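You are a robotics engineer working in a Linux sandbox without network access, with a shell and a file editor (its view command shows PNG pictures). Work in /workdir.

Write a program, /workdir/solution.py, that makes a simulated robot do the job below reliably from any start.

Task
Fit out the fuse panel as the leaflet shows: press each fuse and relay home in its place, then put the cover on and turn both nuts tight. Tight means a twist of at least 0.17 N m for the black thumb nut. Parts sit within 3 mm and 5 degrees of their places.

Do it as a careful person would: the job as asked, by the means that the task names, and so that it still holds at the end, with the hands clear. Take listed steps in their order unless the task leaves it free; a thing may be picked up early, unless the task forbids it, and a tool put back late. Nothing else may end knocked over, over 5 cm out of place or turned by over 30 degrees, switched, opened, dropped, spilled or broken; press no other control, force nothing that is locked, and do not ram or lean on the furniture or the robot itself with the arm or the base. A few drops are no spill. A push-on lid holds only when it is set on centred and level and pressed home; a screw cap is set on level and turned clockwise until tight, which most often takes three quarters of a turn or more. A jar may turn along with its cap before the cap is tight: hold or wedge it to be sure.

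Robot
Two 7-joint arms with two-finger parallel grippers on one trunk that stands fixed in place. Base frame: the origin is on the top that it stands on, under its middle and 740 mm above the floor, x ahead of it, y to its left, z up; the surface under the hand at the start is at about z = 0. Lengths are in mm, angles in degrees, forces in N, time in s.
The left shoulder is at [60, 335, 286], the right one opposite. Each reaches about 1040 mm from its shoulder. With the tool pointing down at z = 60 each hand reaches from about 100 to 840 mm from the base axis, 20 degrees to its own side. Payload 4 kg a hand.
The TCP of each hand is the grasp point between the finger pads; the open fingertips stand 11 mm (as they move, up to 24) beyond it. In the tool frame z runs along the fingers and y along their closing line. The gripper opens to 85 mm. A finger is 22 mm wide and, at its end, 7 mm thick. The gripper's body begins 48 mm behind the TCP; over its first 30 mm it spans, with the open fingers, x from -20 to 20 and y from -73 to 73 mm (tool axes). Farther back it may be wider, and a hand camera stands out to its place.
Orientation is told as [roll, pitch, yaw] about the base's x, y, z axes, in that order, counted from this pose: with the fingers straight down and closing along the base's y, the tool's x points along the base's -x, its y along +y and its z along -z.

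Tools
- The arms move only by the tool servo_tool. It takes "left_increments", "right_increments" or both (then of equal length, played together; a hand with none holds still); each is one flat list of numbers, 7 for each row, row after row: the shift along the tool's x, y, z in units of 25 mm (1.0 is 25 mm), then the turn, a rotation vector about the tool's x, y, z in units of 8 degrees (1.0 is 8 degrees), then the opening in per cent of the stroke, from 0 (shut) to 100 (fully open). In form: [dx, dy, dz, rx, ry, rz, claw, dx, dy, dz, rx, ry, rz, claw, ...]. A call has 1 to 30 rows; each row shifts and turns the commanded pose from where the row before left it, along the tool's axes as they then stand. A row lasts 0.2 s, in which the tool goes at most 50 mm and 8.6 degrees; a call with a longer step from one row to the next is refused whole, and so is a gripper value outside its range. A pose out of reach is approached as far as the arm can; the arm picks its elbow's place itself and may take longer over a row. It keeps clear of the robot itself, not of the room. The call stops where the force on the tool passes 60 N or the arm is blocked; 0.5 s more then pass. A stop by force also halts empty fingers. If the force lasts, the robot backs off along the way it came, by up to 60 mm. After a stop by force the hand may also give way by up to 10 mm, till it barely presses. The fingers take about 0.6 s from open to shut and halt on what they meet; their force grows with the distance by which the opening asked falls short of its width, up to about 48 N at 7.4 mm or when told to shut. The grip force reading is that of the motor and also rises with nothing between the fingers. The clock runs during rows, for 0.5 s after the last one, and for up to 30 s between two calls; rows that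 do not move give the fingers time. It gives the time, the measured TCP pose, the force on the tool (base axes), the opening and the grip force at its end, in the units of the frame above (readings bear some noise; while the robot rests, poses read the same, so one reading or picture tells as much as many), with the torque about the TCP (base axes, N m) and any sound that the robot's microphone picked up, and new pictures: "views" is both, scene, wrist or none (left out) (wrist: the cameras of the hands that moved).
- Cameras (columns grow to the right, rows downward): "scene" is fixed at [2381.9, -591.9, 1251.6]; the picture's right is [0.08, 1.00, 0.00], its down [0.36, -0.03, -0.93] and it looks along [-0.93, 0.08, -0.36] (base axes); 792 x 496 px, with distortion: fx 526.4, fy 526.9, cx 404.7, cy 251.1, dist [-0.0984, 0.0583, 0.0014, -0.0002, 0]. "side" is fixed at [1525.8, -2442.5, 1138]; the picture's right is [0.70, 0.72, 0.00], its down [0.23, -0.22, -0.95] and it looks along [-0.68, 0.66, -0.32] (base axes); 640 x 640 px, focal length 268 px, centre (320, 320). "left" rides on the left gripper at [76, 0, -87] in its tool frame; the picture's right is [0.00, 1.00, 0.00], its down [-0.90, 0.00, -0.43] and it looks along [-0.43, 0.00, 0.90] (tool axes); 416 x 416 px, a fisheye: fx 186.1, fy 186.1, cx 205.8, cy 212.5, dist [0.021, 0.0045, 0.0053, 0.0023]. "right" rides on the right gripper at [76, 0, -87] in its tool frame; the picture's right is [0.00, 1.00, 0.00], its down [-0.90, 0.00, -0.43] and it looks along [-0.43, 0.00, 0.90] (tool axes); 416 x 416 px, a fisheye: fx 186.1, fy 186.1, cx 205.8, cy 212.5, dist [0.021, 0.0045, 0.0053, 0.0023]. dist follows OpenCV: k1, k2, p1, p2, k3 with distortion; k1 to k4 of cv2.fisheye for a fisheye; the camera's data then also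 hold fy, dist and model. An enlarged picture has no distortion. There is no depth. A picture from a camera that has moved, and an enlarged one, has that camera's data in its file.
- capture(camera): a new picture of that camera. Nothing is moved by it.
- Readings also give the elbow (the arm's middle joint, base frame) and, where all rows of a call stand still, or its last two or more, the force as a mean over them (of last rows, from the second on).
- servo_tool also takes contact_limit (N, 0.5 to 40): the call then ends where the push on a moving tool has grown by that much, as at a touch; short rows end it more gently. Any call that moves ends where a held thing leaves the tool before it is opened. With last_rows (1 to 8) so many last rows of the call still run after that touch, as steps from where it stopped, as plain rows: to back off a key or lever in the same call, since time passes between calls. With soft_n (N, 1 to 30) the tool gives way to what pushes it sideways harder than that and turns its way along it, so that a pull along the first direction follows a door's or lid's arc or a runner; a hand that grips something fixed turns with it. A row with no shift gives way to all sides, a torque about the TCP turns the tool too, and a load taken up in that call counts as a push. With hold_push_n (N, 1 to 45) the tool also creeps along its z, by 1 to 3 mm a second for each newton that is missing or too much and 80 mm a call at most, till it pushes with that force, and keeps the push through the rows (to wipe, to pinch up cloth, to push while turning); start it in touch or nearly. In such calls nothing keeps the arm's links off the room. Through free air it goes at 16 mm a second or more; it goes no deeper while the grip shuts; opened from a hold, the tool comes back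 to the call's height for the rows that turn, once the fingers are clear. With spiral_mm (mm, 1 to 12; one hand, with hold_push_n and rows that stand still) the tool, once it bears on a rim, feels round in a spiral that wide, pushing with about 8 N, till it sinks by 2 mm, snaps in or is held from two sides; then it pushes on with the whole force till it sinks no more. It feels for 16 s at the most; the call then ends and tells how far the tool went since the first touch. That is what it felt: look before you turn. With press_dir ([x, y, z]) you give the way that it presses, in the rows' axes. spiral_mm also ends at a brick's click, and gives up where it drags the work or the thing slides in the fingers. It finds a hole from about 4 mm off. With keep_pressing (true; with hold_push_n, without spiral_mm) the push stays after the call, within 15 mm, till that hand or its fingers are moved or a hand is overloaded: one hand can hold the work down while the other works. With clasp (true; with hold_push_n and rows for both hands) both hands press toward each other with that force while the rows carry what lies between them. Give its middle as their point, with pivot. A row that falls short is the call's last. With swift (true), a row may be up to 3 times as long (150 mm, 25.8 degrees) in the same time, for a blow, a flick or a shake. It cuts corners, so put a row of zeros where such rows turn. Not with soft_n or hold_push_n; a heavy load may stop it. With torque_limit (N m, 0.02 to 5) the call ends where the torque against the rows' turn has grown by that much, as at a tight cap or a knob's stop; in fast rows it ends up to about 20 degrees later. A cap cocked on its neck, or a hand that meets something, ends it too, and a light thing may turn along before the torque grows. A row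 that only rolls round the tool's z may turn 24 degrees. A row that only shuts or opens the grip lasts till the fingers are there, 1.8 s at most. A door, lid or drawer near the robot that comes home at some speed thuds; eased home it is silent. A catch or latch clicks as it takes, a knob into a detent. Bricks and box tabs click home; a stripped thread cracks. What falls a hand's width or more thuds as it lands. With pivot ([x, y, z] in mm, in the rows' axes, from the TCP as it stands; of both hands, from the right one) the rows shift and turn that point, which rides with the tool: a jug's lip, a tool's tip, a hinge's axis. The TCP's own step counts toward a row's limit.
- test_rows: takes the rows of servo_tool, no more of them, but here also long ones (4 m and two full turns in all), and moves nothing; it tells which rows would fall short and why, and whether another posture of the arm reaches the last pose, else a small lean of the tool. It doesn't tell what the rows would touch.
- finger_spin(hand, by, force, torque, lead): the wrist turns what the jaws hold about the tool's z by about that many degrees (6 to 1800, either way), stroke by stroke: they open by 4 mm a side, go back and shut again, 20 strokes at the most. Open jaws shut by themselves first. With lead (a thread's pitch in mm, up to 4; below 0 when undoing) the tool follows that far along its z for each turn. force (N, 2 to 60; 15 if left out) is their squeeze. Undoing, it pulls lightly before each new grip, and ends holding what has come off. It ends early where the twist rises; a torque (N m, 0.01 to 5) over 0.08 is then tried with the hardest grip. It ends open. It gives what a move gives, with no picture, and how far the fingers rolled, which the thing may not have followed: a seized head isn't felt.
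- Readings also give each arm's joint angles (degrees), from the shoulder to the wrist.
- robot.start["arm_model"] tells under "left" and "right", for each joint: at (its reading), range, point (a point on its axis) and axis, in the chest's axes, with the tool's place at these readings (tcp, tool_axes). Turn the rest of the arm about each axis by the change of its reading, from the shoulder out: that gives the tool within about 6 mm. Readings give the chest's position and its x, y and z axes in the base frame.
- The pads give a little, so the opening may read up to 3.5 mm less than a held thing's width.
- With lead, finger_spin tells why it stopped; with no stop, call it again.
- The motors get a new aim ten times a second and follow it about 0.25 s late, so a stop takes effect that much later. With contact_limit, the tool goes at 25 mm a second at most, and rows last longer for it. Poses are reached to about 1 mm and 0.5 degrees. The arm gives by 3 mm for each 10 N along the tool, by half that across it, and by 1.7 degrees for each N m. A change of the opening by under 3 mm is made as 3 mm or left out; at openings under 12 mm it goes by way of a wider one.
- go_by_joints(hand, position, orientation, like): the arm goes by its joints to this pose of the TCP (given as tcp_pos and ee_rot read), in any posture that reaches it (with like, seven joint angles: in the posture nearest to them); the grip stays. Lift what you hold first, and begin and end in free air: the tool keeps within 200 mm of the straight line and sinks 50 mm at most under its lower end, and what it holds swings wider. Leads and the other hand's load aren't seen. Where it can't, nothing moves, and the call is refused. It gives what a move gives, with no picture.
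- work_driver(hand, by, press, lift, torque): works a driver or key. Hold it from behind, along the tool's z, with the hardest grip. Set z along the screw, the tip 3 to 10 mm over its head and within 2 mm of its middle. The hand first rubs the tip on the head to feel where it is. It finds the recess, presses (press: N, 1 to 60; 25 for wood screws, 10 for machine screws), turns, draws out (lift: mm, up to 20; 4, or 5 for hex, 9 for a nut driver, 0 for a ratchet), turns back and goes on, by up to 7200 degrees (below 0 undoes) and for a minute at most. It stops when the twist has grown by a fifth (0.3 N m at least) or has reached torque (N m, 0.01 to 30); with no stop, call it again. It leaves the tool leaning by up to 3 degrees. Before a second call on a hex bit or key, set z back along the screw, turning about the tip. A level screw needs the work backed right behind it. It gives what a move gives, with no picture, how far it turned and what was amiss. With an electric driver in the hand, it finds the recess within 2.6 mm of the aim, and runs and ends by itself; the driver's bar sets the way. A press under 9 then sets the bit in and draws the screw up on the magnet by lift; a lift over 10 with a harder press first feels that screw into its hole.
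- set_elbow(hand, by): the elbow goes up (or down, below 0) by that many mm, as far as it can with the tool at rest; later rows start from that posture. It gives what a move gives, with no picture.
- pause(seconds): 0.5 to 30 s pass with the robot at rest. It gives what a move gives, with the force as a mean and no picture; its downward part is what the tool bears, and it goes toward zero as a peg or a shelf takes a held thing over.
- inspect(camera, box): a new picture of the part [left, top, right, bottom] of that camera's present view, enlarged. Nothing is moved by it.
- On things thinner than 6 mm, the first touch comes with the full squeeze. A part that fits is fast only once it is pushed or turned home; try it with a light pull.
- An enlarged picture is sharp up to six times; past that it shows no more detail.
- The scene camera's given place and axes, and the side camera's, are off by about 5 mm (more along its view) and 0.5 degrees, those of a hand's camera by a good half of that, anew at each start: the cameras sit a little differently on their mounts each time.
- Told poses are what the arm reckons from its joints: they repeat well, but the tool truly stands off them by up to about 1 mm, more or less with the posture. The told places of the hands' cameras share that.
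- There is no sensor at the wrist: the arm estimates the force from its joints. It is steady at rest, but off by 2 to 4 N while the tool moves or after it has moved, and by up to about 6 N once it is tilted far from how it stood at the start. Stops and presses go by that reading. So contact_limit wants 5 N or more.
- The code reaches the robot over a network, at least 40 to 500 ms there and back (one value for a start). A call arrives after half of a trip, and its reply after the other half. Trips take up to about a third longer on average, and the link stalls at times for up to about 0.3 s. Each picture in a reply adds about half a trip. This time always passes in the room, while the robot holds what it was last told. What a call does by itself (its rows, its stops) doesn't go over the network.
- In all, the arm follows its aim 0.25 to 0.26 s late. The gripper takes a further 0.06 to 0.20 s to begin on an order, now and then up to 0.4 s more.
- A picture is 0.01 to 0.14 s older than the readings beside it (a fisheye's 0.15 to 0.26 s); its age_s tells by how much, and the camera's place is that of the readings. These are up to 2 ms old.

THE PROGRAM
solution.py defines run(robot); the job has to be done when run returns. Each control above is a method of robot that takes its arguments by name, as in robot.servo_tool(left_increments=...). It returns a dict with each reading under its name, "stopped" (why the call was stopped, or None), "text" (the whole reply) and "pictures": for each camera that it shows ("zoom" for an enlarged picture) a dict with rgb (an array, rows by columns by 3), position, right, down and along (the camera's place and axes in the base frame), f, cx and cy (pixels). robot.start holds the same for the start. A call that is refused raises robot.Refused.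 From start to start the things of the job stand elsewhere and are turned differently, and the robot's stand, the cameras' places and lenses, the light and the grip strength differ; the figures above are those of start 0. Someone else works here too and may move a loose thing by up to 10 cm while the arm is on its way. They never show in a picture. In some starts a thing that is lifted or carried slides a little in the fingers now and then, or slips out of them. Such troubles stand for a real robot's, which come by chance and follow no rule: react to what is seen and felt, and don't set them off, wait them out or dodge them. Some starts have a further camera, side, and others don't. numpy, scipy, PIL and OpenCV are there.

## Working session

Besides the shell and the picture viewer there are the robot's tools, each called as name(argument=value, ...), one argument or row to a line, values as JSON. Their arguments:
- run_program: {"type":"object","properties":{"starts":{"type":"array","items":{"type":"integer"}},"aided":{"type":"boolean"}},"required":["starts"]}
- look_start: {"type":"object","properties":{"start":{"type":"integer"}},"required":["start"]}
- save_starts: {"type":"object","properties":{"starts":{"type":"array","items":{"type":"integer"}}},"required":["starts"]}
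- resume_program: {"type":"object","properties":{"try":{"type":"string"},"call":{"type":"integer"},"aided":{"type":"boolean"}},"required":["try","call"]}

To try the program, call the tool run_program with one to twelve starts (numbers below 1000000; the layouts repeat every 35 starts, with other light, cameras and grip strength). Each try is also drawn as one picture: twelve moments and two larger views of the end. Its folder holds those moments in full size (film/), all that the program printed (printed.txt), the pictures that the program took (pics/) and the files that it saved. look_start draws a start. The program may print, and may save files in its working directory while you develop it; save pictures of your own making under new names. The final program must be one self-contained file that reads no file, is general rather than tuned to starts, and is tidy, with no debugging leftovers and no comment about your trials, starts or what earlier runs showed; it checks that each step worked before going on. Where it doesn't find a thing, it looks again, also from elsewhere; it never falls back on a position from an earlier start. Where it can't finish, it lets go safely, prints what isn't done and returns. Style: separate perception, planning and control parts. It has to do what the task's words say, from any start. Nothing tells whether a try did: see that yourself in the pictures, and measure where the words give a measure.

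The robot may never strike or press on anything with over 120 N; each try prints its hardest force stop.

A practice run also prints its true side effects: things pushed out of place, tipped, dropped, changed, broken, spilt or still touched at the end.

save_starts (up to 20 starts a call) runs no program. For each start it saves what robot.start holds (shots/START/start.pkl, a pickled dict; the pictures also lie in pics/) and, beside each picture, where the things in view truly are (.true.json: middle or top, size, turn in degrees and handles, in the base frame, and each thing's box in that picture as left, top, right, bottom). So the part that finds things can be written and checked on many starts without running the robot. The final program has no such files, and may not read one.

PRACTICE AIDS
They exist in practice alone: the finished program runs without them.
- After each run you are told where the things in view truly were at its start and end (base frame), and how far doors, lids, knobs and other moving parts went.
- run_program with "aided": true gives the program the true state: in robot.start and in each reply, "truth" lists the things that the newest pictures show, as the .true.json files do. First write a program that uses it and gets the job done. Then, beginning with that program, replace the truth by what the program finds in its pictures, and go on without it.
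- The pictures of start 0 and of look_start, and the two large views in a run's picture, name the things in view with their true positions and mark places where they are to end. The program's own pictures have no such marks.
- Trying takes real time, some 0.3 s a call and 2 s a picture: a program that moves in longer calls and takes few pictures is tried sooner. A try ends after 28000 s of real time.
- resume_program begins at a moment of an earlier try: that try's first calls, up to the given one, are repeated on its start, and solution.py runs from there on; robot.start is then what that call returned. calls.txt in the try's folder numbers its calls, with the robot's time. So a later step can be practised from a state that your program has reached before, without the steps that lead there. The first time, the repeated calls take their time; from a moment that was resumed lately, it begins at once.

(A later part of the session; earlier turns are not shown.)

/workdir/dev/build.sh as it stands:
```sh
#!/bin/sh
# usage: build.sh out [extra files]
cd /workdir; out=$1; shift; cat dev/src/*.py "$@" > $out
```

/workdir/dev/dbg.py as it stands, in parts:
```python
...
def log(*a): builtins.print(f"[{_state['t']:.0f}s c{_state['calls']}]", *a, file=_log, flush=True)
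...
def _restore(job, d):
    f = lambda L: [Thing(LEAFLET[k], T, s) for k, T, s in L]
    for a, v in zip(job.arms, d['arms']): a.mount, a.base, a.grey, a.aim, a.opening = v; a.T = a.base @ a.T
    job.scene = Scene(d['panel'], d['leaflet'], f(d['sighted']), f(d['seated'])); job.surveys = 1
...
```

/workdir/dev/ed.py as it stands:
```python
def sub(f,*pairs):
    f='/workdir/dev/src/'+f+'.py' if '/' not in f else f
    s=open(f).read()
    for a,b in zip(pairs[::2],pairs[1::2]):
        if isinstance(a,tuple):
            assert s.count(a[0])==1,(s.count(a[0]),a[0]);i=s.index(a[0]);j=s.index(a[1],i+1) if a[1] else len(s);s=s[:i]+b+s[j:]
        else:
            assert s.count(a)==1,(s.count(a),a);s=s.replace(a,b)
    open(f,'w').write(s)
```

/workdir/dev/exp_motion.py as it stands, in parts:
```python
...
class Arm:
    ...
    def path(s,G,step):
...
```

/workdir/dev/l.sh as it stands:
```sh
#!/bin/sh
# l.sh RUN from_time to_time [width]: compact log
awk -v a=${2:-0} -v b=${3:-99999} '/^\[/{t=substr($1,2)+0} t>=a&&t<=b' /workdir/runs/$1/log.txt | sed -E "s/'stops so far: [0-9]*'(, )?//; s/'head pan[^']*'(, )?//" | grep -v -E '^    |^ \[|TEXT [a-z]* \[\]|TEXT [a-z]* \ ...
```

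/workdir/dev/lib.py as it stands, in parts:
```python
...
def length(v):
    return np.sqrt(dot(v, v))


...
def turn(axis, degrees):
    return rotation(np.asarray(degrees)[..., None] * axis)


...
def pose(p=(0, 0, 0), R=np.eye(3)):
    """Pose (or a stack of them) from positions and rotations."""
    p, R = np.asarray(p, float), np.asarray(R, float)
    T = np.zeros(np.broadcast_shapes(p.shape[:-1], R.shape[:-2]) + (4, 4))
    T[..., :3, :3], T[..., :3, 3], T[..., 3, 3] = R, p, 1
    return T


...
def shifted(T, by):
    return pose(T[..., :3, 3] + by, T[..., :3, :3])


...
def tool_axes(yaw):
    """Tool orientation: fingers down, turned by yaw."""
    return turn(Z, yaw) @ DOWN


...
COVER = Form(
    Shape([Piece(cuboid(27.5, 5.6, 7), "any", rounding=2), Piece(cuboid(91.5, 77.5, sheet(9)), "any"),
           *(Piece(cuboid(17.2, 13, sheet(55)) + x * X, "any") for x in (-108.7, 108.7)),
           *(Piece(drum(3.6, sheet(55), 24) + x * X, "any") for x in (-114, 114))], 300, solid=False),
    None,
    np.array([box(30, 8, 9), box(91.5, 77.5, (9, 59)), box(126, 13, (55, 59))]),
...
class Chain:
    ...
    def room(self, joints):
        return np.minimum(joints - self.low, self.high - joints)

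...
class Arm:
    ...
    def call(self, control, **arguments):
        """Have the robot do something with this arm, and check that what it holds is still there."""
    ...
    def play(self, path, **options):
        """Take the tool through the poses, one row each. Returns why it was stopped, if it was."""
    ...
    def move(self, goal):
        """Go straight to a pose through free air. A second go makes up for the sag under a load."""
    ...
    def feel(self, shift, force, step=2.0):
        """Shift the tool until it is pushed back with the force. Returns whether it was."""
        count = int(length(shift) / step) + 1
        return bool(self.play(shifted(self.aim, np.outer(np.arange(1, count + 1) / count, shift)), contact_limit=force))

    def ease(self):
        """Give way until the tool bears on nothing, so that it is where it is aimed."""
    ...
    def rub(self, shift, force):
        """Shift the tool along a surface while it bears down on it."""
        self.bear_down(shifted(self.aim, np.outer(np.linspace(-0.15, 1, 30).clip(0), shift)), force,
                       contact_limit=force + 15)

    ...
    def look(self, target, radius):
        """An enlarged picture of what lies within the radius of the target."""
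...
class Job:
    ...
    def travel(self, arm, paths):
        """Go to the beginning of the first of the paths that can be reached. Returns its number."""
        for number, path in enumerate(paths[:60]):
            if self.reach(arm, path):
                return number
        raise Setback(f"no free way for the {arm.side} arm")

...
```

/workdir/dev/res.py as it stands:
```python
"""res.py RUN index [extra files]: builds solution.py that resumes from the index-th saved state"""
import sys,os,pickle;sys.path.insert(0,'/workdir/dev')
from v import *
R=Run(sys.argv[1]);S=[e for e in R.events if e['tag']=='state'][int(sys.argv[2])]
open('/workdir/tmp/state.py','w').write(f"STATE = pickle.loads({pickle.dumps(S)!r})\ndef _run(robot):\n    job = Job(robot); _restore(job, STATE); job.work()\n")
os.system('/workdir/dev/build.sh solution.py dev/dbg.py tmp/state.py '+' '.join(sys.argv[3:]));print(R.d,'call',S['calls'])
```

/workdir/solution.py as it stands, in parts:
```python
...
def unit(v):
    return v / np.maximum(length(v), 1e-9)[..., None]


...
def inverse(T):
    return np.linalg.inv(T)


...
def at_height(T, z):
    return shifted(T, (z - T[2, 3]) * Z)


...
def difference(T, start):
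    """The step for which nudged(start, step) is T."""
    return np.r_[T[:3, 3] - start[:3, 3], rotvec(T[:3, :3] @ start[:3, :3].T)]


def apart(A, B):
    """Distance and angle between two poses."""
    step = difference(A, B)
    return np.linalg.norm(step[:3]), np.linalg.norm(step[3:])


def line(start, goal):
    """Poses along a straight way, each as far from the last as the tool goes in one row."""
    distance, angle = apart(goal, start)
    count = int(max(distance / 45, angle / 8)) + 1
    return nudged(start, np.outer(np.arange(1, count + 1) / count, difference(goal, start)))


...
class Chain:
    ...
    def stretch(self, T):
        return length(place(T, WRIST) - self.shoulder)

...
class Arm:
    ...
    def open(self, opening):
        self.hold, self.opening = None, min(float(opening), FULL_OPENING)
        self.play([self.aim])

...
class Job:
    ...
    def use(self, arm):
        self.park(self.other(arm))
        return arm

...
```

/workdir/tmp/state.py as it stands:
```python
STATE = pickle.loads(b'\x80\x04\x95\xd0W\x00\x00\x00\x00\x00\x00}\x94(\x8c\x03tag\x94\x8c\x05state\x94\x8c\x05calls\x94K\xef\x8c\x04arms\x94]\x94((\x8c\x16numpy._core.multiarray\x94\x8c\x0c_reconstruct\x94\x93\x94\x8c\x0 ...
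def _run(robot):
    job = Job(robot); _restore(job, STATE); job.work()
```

View /workdir/tmp/a.png

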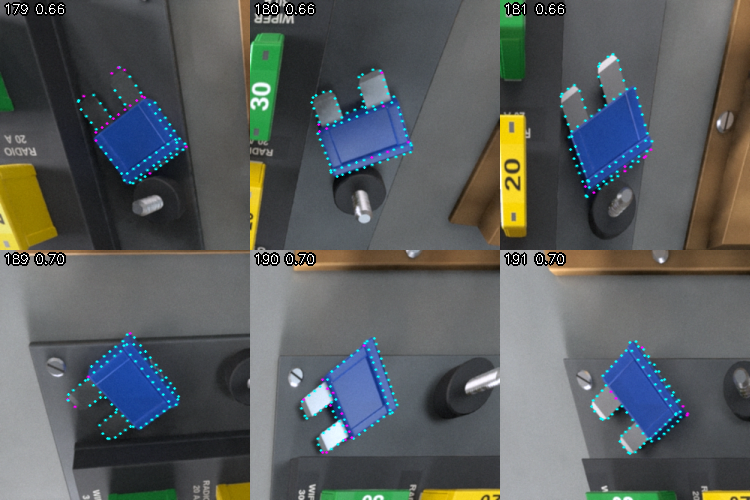

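```bash
cd /workdir; sed -n '922,932p' runs/032_start69/calls.txt; grep -c '==== FIT' runs/032_start69/log.txt; grep -n '==== FIT' runs/032_start69/log.txt | sed -n '15,17p' | cut -c1-80
cat > tmp/x.py <<'E'
def _run(robot):
    job = Job(robot); _restore(job, STATE); a = job.right
    a.aim = a.T; a.opening = 0; a.idle_force = 0 * Z
    log('at', a.T[:3, 3], a.T[:3, 0], a.T[:3, 2], a.force, a.joints)
    a.play(shifted(a.aim, np.outer(np.linspace(-0.15, 1, 30).clip(0), -120 * Y))[:9], hold_push_n=10, press_dir=(-a.T[2, :3]).tolist(), contact_limit=25)
    log('first', a.T[:3, 3], a.force)
    for k in range(8):
        a.play(shifted(a.aim, np.outer([0, 0, 1, 2], -2.4 * Y)), hold_push_n=10, press_dir=(-a.T[2, :3]).tolist(), contact_limit=25)
        log(k, a.T[:3, 3], a.force, a.width)
        a.look(a.T[:3, 3] - 24 * Z, 40)
E
cd dev; python res.py 032_start69 15 tmp/x.py
```

```text
922 1596.9 s go_by_joints
923 1597.9 s servo_tool
924 1599.8 s servo_tool
925 1602.8 s servo_tool
926 1603.6 s servo_tool
927 1604.6 s servo_tool
928 1607.1 s go_by_joints
929 1608.5 s servo_tool
930 1609.6 s pause
931 1609.6 s inspect
932 1612.6 s go_by_joints
19
345:[1480s c859] ==== FIT blue fuse [538.1 -40.4  34.8] real 1848 [  28.   42.  
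368:[1558s c909] ==== FIT blue fuse [622.2 -86.2  34.8] real 1946 [  33.   43.  
407:[1733s c1013] ==== FIT cover [580.1 -38.3  73. ] real 2180 [ -8.  14.   0.  
/workdir/runs/032_start69 call 909
```

resume_program(
  try="032_start69",
  call=924,
)

```text
start 69: the program ran to its end; ended at 1624 s after 27 calls; force stops 1, the hardest at 60 N; side effects: fp blue is still touched; picture: runs/033_start69/film.png
truly, at the start (base frame, mm): panel cover middle [961.0, 73.0, 34.0], turned -167.0 degrees; yellow blade fuse middle [174.0, -40.0, 4.0], turned -45.0 degrees; yellow blade fuse middle [548.0, 138.0, 4.0], turned -120.0 degrees; yellow blade fuse middle [519.0, -145.0, 4.0], turned 147.0 degrees; yellow blade fuse middle [487.0, 84.0, 4.0], turned -3.0 degrees; green blade fuse middle [449.0, -230.0, 4.0], turned -62.0 degrees; green blade fuse middle [302.0, -218.0, 4.0], turned 153.0 degrees; green blade fuse middle [140.0, -107.0, 4.0], turned -104.0 degrees; orange blade fuse middle [229.0, -117.0, 8.0], turned -97.0 degrees; orange blade fuse middle [326.0, 102.0, 4.0], turned -142.0 degrees; red blade fuse middle [611.0, 60.0, 5.0], turned 88.0 degrees; blue blade fuse middle [473.0, -67.0, 8.0], turned -60.0 degrees; blue blade fuse middle [186.0, 88.0, 4.0], turned 173.0 degrees; brown relay middle [433.0, -37.0, 17.0], turned 0.0 degrees; white relay middle [507.0, -266.0, 14.0], turned 162.0 degrees; black relay middle [611.0, -151.0, 14.0], turned -163.0 degrees
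truly, at the end (base frame, mm): panel cover middle [961.0, 73.0, 34.0], turned -167.0 degrees; yellow blade fuse middle [510.0, -40.0, 29.0], turned 180.0 degrees; yellow blade fuse middle [622.0, -40.0, 29.0], turned -180.0 degrees; green blade fuse middle [650.0, -40.0, 29.0], turned 180.0 degrees; green blade fuse middle [566.0, -40.0, 29.0], turned 180.0 degrees; orange blade fuse middle [650.0, -86.0, 28.0], turned 0.0 degrees; orange blade fuse middle [594.0, -40.0, 29.0], turned -180.0 degrees; blue blade fuse middle [474.0, -106.0, 8.0], turned -94.0 degrees; brown relay middle [514.0, 12.0, 32.0], turned 1.0 degrees; white relay middle [558.0, 12.0, 32.0], turned 0.0 degrees; black relay middle [602.0, 12.0, 32.0], turned 0.0 degrees; flasher relay middle [646.0, 12.0, 36.0], turned -1.0 degrees; black thumb nut middle [669.0, -179.0, 8.0], turned -172.0 degrees; black thumb nut middle [957.0, -66.0, 8.0], turned -6.0 degrees; leaflet middle [437.0, 306.0, 133.0], turned -9.0 degrees
```

```bash
cd /workdir; cut -c1-220 runs/033_start69/log.txt; cd dev; python v.py 033_start69 0-7 0.5 4
```

```text
[1600s c2] at [470.8 -61.7  36.7] [-1. -0.  0.] [ 0. -0. -1.] [-0.8  0.3  0.5] [ 20.5  46.1 -20.2  96.1  22.1  41.9 128.5]
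[1603s c3] first [471.5 -79.4  36.5] [-0.5  2.3  9.7]
[1604s c4] 0 [471.7 -84.3  36.5] [-0.7  2.5  9.5] 0.0
[1607s c7]    TEXT right ['stopped in row 4 (right hand): the force on the tool passed its limit at 60 N (the readings are from after the stop); the commanded pose is now the measured one']
[1607s c7] 1 [472.4 -86.7  36.8] [-0.8 -0.1  0.3] 0.0
[1610s c10] 2 [473.2 -88.9  36.5] [-1.8  1.7  6.7] 0.0
[1612s c13] 3 [473.6 -93.2  36.6] [-0.2  2.3  9. ] 0.0
[1615s c16] 4 [473.4 -98.3  36.5] [-1.   3.5 10.4] 0.0
[1618s c19] 5 [ 472.3 -104.    36.5] [-1.8  1.7  7.3] 0.0
[1620s c22] 6 [ 472.7 -107.1   36.6] [-2.2  3.2 11.3] 0.0
[1623s c25] 7 [ 473.2 -112.9   36.5] [-0.3  2.4  8.7] 0.0
```

View /workdir/tmp/a.png

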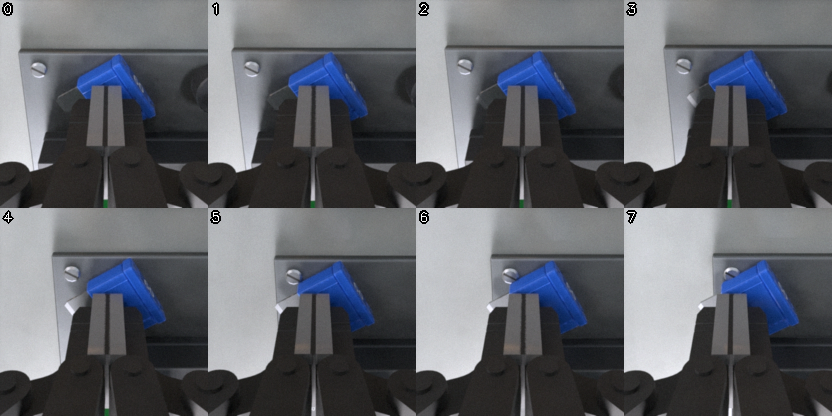

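```bash
cd /workdir; cat > tmp/x.py <<'E'
def _run(robot):
    job = Job(robot); _restore(job, STATE); a = job.right
    a.aim = a.T; a.opening = 0; a.idle_force = 0 * Z
    T0 = a.T
    a.move(shifted(T0, 3 * Z)); a.feel(-45 * Y, 20, 4); log('air', a.T[:3, 3]); a.move(shifted(T0, 3 * Z)); a.feel(-8 * Z, 6)
    def go(y, force, step):
        for k in range(6):
            d = np.array([471.5, y, a.T[2, 3]]) - a.T[:3, 3]
            if abs(d[1]) < 3: break
            a.aim = a.T
            n = int(length(d) / step) + 1
            a.play(shifted(a.aim, np.outer(np.r_[0, 0, 0, np.arange(n + 1)] / n, d)), hold_push_n=force, press_dir=(-a.T[2, :3]).tolist(), contact_limit=25)
            log(f'  f{force} s{step} to {y}', a.T[:3, 3], a.force); a.ease()
    for force, step in ((10, 4.7), (10, 1.5), (6, 4.7), (6, 1.5), (10, 4.7)):
        go(-100, force, step); go(-66, force, step)
        a.look(a.T[:3, 3] - 24 * Z, 40)
E
cd dev; python res.py 032_start69 15 tmp/x.py
```

```text
/workdir/runs/032_start69 call 909
```

resume_program(
  try="032_start69",
  call=924,
)

```text
start 69: the program ran to its end; ended at 1665 s after 36 calls; force stops 1, the hardest at 60 N; side effects: none; picture: runs/034_start69/film.png
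truly, at the start (base frame, mm): panel cover middle [961.0, 73.0, 34.0], turned -167.0 degrees; yellow blade fuse middle [174.0, -40.0, 4.0], turned -45.0 degrees; yellow blade fuse middle [548.0, 138.0, 4.0], turned -120.0 degrees; yellow blade fuse middle [519.0, -145.0, 4.0], turned 147.0 degrees; yellow blade fuse middle [487.0, 84.0, 4.0], turned -3.0 degrees; green blade fuse middle [449.0, -230.0, 4.0], turned -62.0 degrees; green blade fuse middle [302.0, -218.0, 4.0], turned 153.0 degrees; green blade fuse middle [140.0, -107.0, 4.0], turned -104.0 degrees; orange blade fuse middle [229.0, -117.0, 8.0], turned -97.0 degrees; orange blade fuse middle [326.0, 102.0, 4.0], turned -142.0 degrees; red blade fuse middle [611.0, 60.0, 5.0], turned 88.0 degrees; blue blade fuse middle [473.0, -67.0, 8.0], turned -60.0 degrees; blue blade fuse middle [186.0, 88.0, 4.0], turned 173.0 degrees; brown relay middle [433.0, -37.0, 17.0], turned 0.0 degrees; white relay middle [507.0, -266.0, 14.0], turned 162.0 degrees; black relay middle [611.0, -151.0, 14.0], turned -163.0 degrees
truly, at the end (base frame, mm): panel cover middle [961.0, 73.0, 34.0], turned -167.0 degrees; yellow blade fuse middle [622.0, -40.0, 29.0], turned -180.0 degrees; green blade fuse middle [650.0, -40.0, 29.0], turned 180.0 degrees; orange blade fuse middle [650.0, -86.0, 28.0], turned 0.0 degrees; blue blade fuse middle [476.0, -83.0, 8.0], turned -79.0 degrees; brown relay middle [514.0, 12.0, 32.0], turned 1.0 degrees; white relay middle [558.0, 12.0, 32.0], turned 0.0 degrees; black relay middle [602.0, 12.0, 32.0], turned 0.0 degrees; flasher relay middle [646.0, 12.0, 36.0], turned -1.0 degrees; black thumb nut middle [669.0, -179.0, 8.0], turned -172.0 degrees; black thumb nut middle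 [957.0, -66.0, 8.0], turned -6.0 degrees; leaflet middle [437.0, 306.0, 133.0], turned -9.0 degrees
```

```bash
cd /workdir; cut -c1-130 runs/034_start69/log.txt
```

```text
[1604s c4]    feel [ -0. -45.  -0.] 20 4 -> False R [ 470.3 -107.1   39.7] F [-0.7  0.5 -0.7] w 0.0
[1604s c4] air [ 470.3 -107.1   39.7]
[1607s c6]    TEXT right ["stopped in row 5 (right hand): the force on the tool changed by as much as was asked; the commanded pos
[1607s c6]    feel [-0. -0. -8.] 6 -> True R [470.8 -61.8  36.8] F [-0.1 -0.4  1.6] w 0.0
[1610s c7]   f10 s4.7 to -100 [472.4 -96.6  36.6] [-1.6  3.6  9.8]
[1614s c9]   f10 s4.7 to -66 [473.  -67.7  36.7] [-0.6 -2.9 10.8]
[1622s c13]   f10 s1.5 to -100 [471.9 -96.1  36.6] [-1.1  3.1 11. ]
[1629s c15]   f10 s1.5 to -66 [475.  -65.3  36.5] [-1.9 -2.5 10.3]
[1634s c19]   f6 s4.7 to -100 [ 471.1 -100.6   36.6] [-0.5  1.2  3.8]
[1637s c20]   f6 s4.7 to -66 [472.1 -66.   36.6] [-0.4 -2.8  6. ]
[1645s c24]   f6 s1.5 to -100 [ 472.1 -100.7   36.6] [-1.1  1.4  5.6]
[1652s c26]   f6 s1.5 to -66 [471.9 -65.3  36.5] [ 0.1 -1.9  5.8]
[1657s c30]   f10 s4.7 to -100 [473.4 -96.9  36.4] [ 0.3  3.5 10.1]
[1661s c32]    TEXT right ['stopped in row 11 (right hand): the force on the tool passed its limit at 60 N (the readings are from 
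[1661s c32]   f10 s4.7 to -66 [472.5 -80.4  36.5] [-0.5  0.7  1.7]
[1663s c33]   f10 s4.7 to -66 [472.5 -66.9  36.4] [-1.3 -3.4 10. ]
```

```bash
cd /workdir; cat > tmp/x.py <<'E'
import re
def _run(robot):
    job = Job(robot); _restore(job, STATE); a = job.right
    a.aim = a.T; a.opening = 0; a.idle_force = 0 * Z
    T0 = a.T
    def go(y, force, step, dx):
        out = []
        for k in range(6):
            d = np.array([471.5 + dx, y, a.T[2, 3]]) - a.T[:3, 3]
            if abs(d[1]) < 5: break
            a.aim = a.T
            n = int(length(d) / step) + 1
            a.play(shifted(a.aim, np.outer(np.r_[0, np.arange(n + 1)] / n, d)), hold_push_n=force, press_dir=(-a.T[2, :3]).tolist(), contact_limit=25)
            if a.stopped: out.append(((re.findall(r'limit at (\d+)', a.text) or ['c'])[0], round(a.T[1, 3])))
        return out
    for rep in range(2):
      for force, step, lean in ((10, 4.7, 0), (10, 1.5, 0), (6, 4.7, 0), (10, 4.7, 8), (6, 4.7, 8)):
        R = turn(Y, -lean) @ T0[:3, :3]
        T = pose(np.array([471.5, a.T[1, 3], 12.5]) - R @ (11 * bool(lean), 0, 24), R)
        a.aim = a.T; a.move(shifted(a.T, 10 * Z)); a.move(shifted(T, 6 * Z)); a.feel(-12 * Z, 6)
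        out = []
        for k in range(8):
            out += go(-102, force, step, T[0, 3] - 471.5) + go(-66, force, step, T[0, 3] - 471.5)
        log('RESULT', force, step, lean, out, a.T[:3, 3])
        a.look(a.T[:3, 3] - 24 * Z, 40)
E
cd dev; python res.py 032_start69 15 tmp/x.py
```

```text
/workdir/runs/032_start69 call 909
```

resume_program(
  try="032_start69",
  call=924,
)

```text
start 69: the program ran to its end; ended at 2340 s after 332 calls; force stops 10, the hardest at 90 N; side effects: none; picture: runs/035_start69/film.png
truly, at the start (base frame, mm): panel cover middle [961.0, 73.0, 34.0], turned -167.0 degrees; yellow blade fuse middle [174.0, -40.0, 4.0], turned -45.0 degrees; yellow blade fuse middle [548.0, 138.0, 4.0], turned -120.0 degrees; yellow blade fuse middle [519.0, -145.0, 4.0], turned 147.0 degrees; yellow blade fuse middle [487.0, 84.0, 4.0], turned -3.0 degrees; green blade fuse middle [449.0, -230.0, 4.0], turned -62.0 degrees; green blade fuse middle [302.0, -218.0, 4.0], turned 153.0 degrees; green blade fuse middle [140.0, -107.0, 4.0], turned -104.0 degrees; orange blade fuse middle [229.0, -117.0, 8.0], turned -97.0 degrees; orange blade fuse middle [326.0, 102.0, 4.0], turned -142.0 degrees; red blade fuse middle [611.0, 60.0, 5.0], turned 88.0 degrees; blue blade fuse middle [473.0, -67.0, 8.0], turned -60.0 degrees; blue blade fuse middle [186.0, 88.0, 4.0], turned 173.0 degrees; brown relay middle [433.0, -37.0, 17.0], turned 0.0 degrees; white relay middle [507.0, -266.0, 14.0], turned 162.0 degrees; black relay middle [611.0, -151.0, 14.0], turned -163.0 degrees
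truly, at the end (base frame, mm): panel cover middle [961.0, 73.0, 34.0], turned -167.0 degrees; yellow blade fuse middle [510.0, -40.0, 29.0], turned 180.0 degrees; yellow blade fuse middle [538.0, -86.0, 28.0], turned -180.0 degrees; yellow blade fuse middle [622.0, -40.0, 29.0], turned -180.0 degrees; green blade fuse middle [650.0, -40.0, 29.0], turned 180.0 degrees; green blade fuse middle [510.0, -86.0, 29.0], turned -180.0 degrees; orange blade fuse middle [650.0, -86.0, 28.0], turned 0.0 degrees; blue blade fuse middle [477.0, -100.0, 8.0], turned -83.0 degrees; blue blade fuse middle [538.0, -40.0, 29.0], turned -180.0 degrees; brown relay middle [514.0, 13.0, 33.0], turned 0.0 degrees; white relay middle [558.0, 12.0, 32.0], turned 0.0 degrees; black relay middle [602.0, 12.0, 32.0], turned 0.0 degrees; flasher relay middle [646.0, 12.0, 36.0], turned -1.0 degrees; black thumb nut middle [669.0, -179.0, 8.0], turned -172.0 degrees; black thumb nut middle [957.0, -66.0, 8.0], turned -6.0 degrees; leaflet middle [437.0, 306.0, 133.0], turned -9.0 degrees
```

```bash
cd /workdir; grep RESULT runs/035_start69/log.txt | cut -c1-200; cd dev; python v.py 035_start69 0-9 0.4 5
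```

```text
[1645s c22] RESULT 10 4.7 0 [('60', -62)] [470.6 -68.8  36.3]
[1744s c47] RESULT 10 1.5 0 [('60', -100), ('60', -96), ('60', -68), ('60', -80)] [470.6 -70.   36.5]
[1790s c68] RESULT 6 4.7 0 [] [471.8 -67.4  36.6]
[1860s c104] RESULT 10 4.7 8 [('c', -90), ('c', -89)] [479.1 -66.9  37.5]
[1917s c135] RESULT 6 4.7 8 [] [479.7 -65.8  46.3]
[2015s c187] RESULT 10 4.7 0 [('c', -99), ('c', -83), ('c', -79), ('c', -80), ('c', -80), ('c', -80), ('90', -65), ('60', -94), ('c', -76), ('c', -70)] [472.6 -70.7  27.2]
[2111s c211] RESULT 10 1.5 0 [('60', -94)] [472.3 -69.2  36.5]
[2157s c232] RESULT 6 4.7 0 [] [471.5 -67.   36.4]
[2223s c266] RESULT 10 4.7 8 [('60', -100), ('c', -83)] [479.1 -65.3  37.7]
[2339s c330] RESULT 6 4.7 8 [('c', -73), ('c', -80), ('c', -79), ('c', -76), ('c', -75), ('c', -73), ('60', -62), ('c', -103), ('c', -88), ('c', -87), ('c', -86), ('c', -86), ('c', -86), ('c', -86), (
```

View /workdir/tmp/a.png

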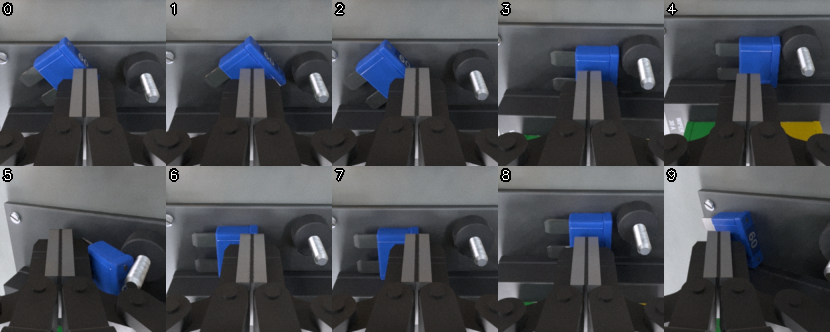

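```bash
cd /workdir; cat > tmp/x.py <<'E'
import re
def _run(robot):
    job = Job(robot); _restore(job, STATE); a = job.right
    a.aim = a.T; a.opening = 0; a.idle_force = 0 * Z
    T0 = a.T
    def go(y, force, step):
        out = []
        for k in range(2):
            d = np.array([471.5, y, a.T[2, 3]]) - a.T[:3, 3]
            if abs(d[1]) < 5: break
            a.aim = a.T
            n = int(length(d) / step) + 1
            a.play(shifted(a.aim, np.outer(np.r_[0, np.arange(n + 1)] / n, d)), hold_push_n=force, press_dir=(-a.T[2, :3]).tolist(), contact_limit=20)
            if a.stopped: out.append(((re.findall(r'limit at (\d+)', a.text) or ['c'])[0], round(a.T[1, 3])))
        return out
    for force, step in ((6, 4.7), (6, 1.5), (5, 4.7), (5, 1.5), (6, 2.5), (8, 4.7), (8, 1.5)):
        out = []
        for k in range(10):
            out += go(-104, force, step) + go(-70, force, step)
        log('RESULT', force, step, out, a.T[:3, 3])
    a.aim = a.T; a.move(shifted(a.T, 80 * Z))
    for yaw, lean in ((0, 50), (90, 50), (180, 50), (0, -40), (90, -40)):
        T = pose((480, -280, 90), turn(Y, -lean) @ tool_axes(yaw))
        try: job.travel(a, [[T]])
        except Setback: continue
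        a.call(robot.pause, seconds=.5); f0 = a.force; z0 = a.T[2, 3]
        a.play([a.aim] * 3, hold_push_n=1, press_dir=(-a.T[2, :3]).tolist())
        log('RESULT bias', f0, a.T[2, 3] - z0, a.force)
        if yaw == 0:
            a.aim = a.T; a.feel(-80 * Z, 6, 4); f1 = a.force
            a.play([a.aim] * 12, hold_push_n=6, press_dir=(-a.T[2, :3]).tolist()); log('RESULT   push', f1, a.force)
            a.aim = a.T; a.move(shifted(a.T, 80 * Z))
E
cd dev; python res.py 032_start69 15 tmp/x.py
```

```text
/workdir/runs/032_start69 call 909
```

resume_program(
  try="032_start69",
  call=924,
)

```text
start 69: the program ran to its end; ended at 2426 s after 280 calls; force stops 0; side effects: none; picture: runs/036_start69/film.png
truly, at the start (base frame, mm): panel cover middle [961.0, 73.0, 34.0], turned -167.0 degrees; yellow blade fuse middle [174.0, -40.0, 4.0], turned -45.0 degrees; yellow blade fuse middle [548.0, 138.0, 4.0], turned -120.0 degrees; yellow blade fuse middle [519.0, -145.0, 4.0], turned 147.0 degrees; yellow blade fuse middle [487.0, 84.0, 4.0], turned -3.0 degrees; green blade fuse middle [449.0, -230.0, 4.0], turned -62.0 degrees; green blade fuse middle [302.0, -218.0, 4.0], turned 153.0 degrees; green blade fuse middle [140.0, -107.0, 4.0], turned -104.0 degrees; orange blade fuse middle [229.0, -117.0, 8.0], turned -97.0 degrees; orange blade fuse middle [326.0, 102.0, 4.0], turned -142.0 degrees; red blade fuse middle [611.0, 60.0, 5.0], turned 88.0 degrees; blue blade fuse middle [473.0, -67.0, 8.0], turned -60.0 degrees; blue blade fuse middle [186.0, 88.0, 4.0], turned 173.0 degrees; brown relay middle [433.0, -37.0, 17.0], turned 0.0 degrees; white relay middle [507.0, -266.0, 14.0], turned 162.0 degrees; black relay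 middle [611.0, -151.0, 14.0], turned -163.0 degrees
truly, at the end (base frame, mm): panel cover middle [961.0, 73.0, 34.0], turned -167.0 degrees; yellow blade fuse middle [622.0, -40.0, 29.0], turned -180.0 degrees; green blade fuse middle [650.0, -40.0, 29.0], turned 180.0 degrees; orange blade fuse middle [650.0, -86.0, 28.0], turned 0.0 degrees; brown relay middle [514.0, 12.0, 32.0], turned 1.0 degrees; white relay middle [558.0, 12.0, 32.0], turned 0.0 degrees; black relay middle [602.0, 12.0, 32.0], turned 0.0 degrees; flasher relay middle [646.0, 12.0, 36.0], turned -1.0 degrees; black thumb nut middle [669.0, -179.0, 8.0], turned -172.0 degrees; black thumb nut middle [957.0, -66.0, 8.0], turned -6.0 degrees; leaflet middle [437.0, 306.0, 133.0], turned -9.0 degrees
```

```bash
cd /workdir; grep RESULT runs/036_start69/log.txt | cut -c1-200; tail -3 runs/036_start69/log.txt | cut -c1-200
```

```text
[1678s c40] RESULT 6 4.7 [('c', -87), ('c', -85), ('c', -85), ('c', -83), ('c', -83)] [473.5 -82.3  29.3]
[1834s c79] RESULT 6 1.5 [('c', -83), ('c', -84), ('c', -85), ('c', -82), ('c', -81)] [472.9 -81.4  30. ]
[1904s c113] RESULT 5 4.7 [('c', -81), ('c', -80), ('c', -81), ('c', -80), ('c', -80), ('c', -78)] [472.8 -77.2  33.9]
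[2056s c152] RESULT 5 1.5 [('c', -77)] [471.6 -76.2  39. ]
[2161s c190] RESULT 6 2.5 [('c', -78), ('c', -77)] [473.5 -76.2  35. ]
[2240s c230] RESULT 8 4.7 [('c', -99)] [472.2 -69.2  27.5]
[2396s c270] RESULT 8 1.5 [] [471.9 -69.8  27.8]
[2402s c274] RESULT bias [-0.2  1.1 -0.1] -1.0 [0.1 0.9 0.3]
[2409s c276] RESULT   push [0.5 0.3 1.3] [-0.4  0.   5.4]
[2426s c280] RESULT bias [-0.5 -0.3 -1.2] -2.3999999999999915 [-0.2  0.8 -0.6]
[2406s c275]    feel [ -0.  -0. -80.] 6 4 -> True R [ 479.6 -280.1   25.5] F [0.5 0.3 1.3] w 0.0
[2409s c276] RESULT   push [0.5 0.3 1.3] [-0.4  0.   5.4]
[2426s c280] RESULT bias [-0.5 -0.3 -1.2] -2.3999999999999915 [-0.2  0.8 -0.6]
```

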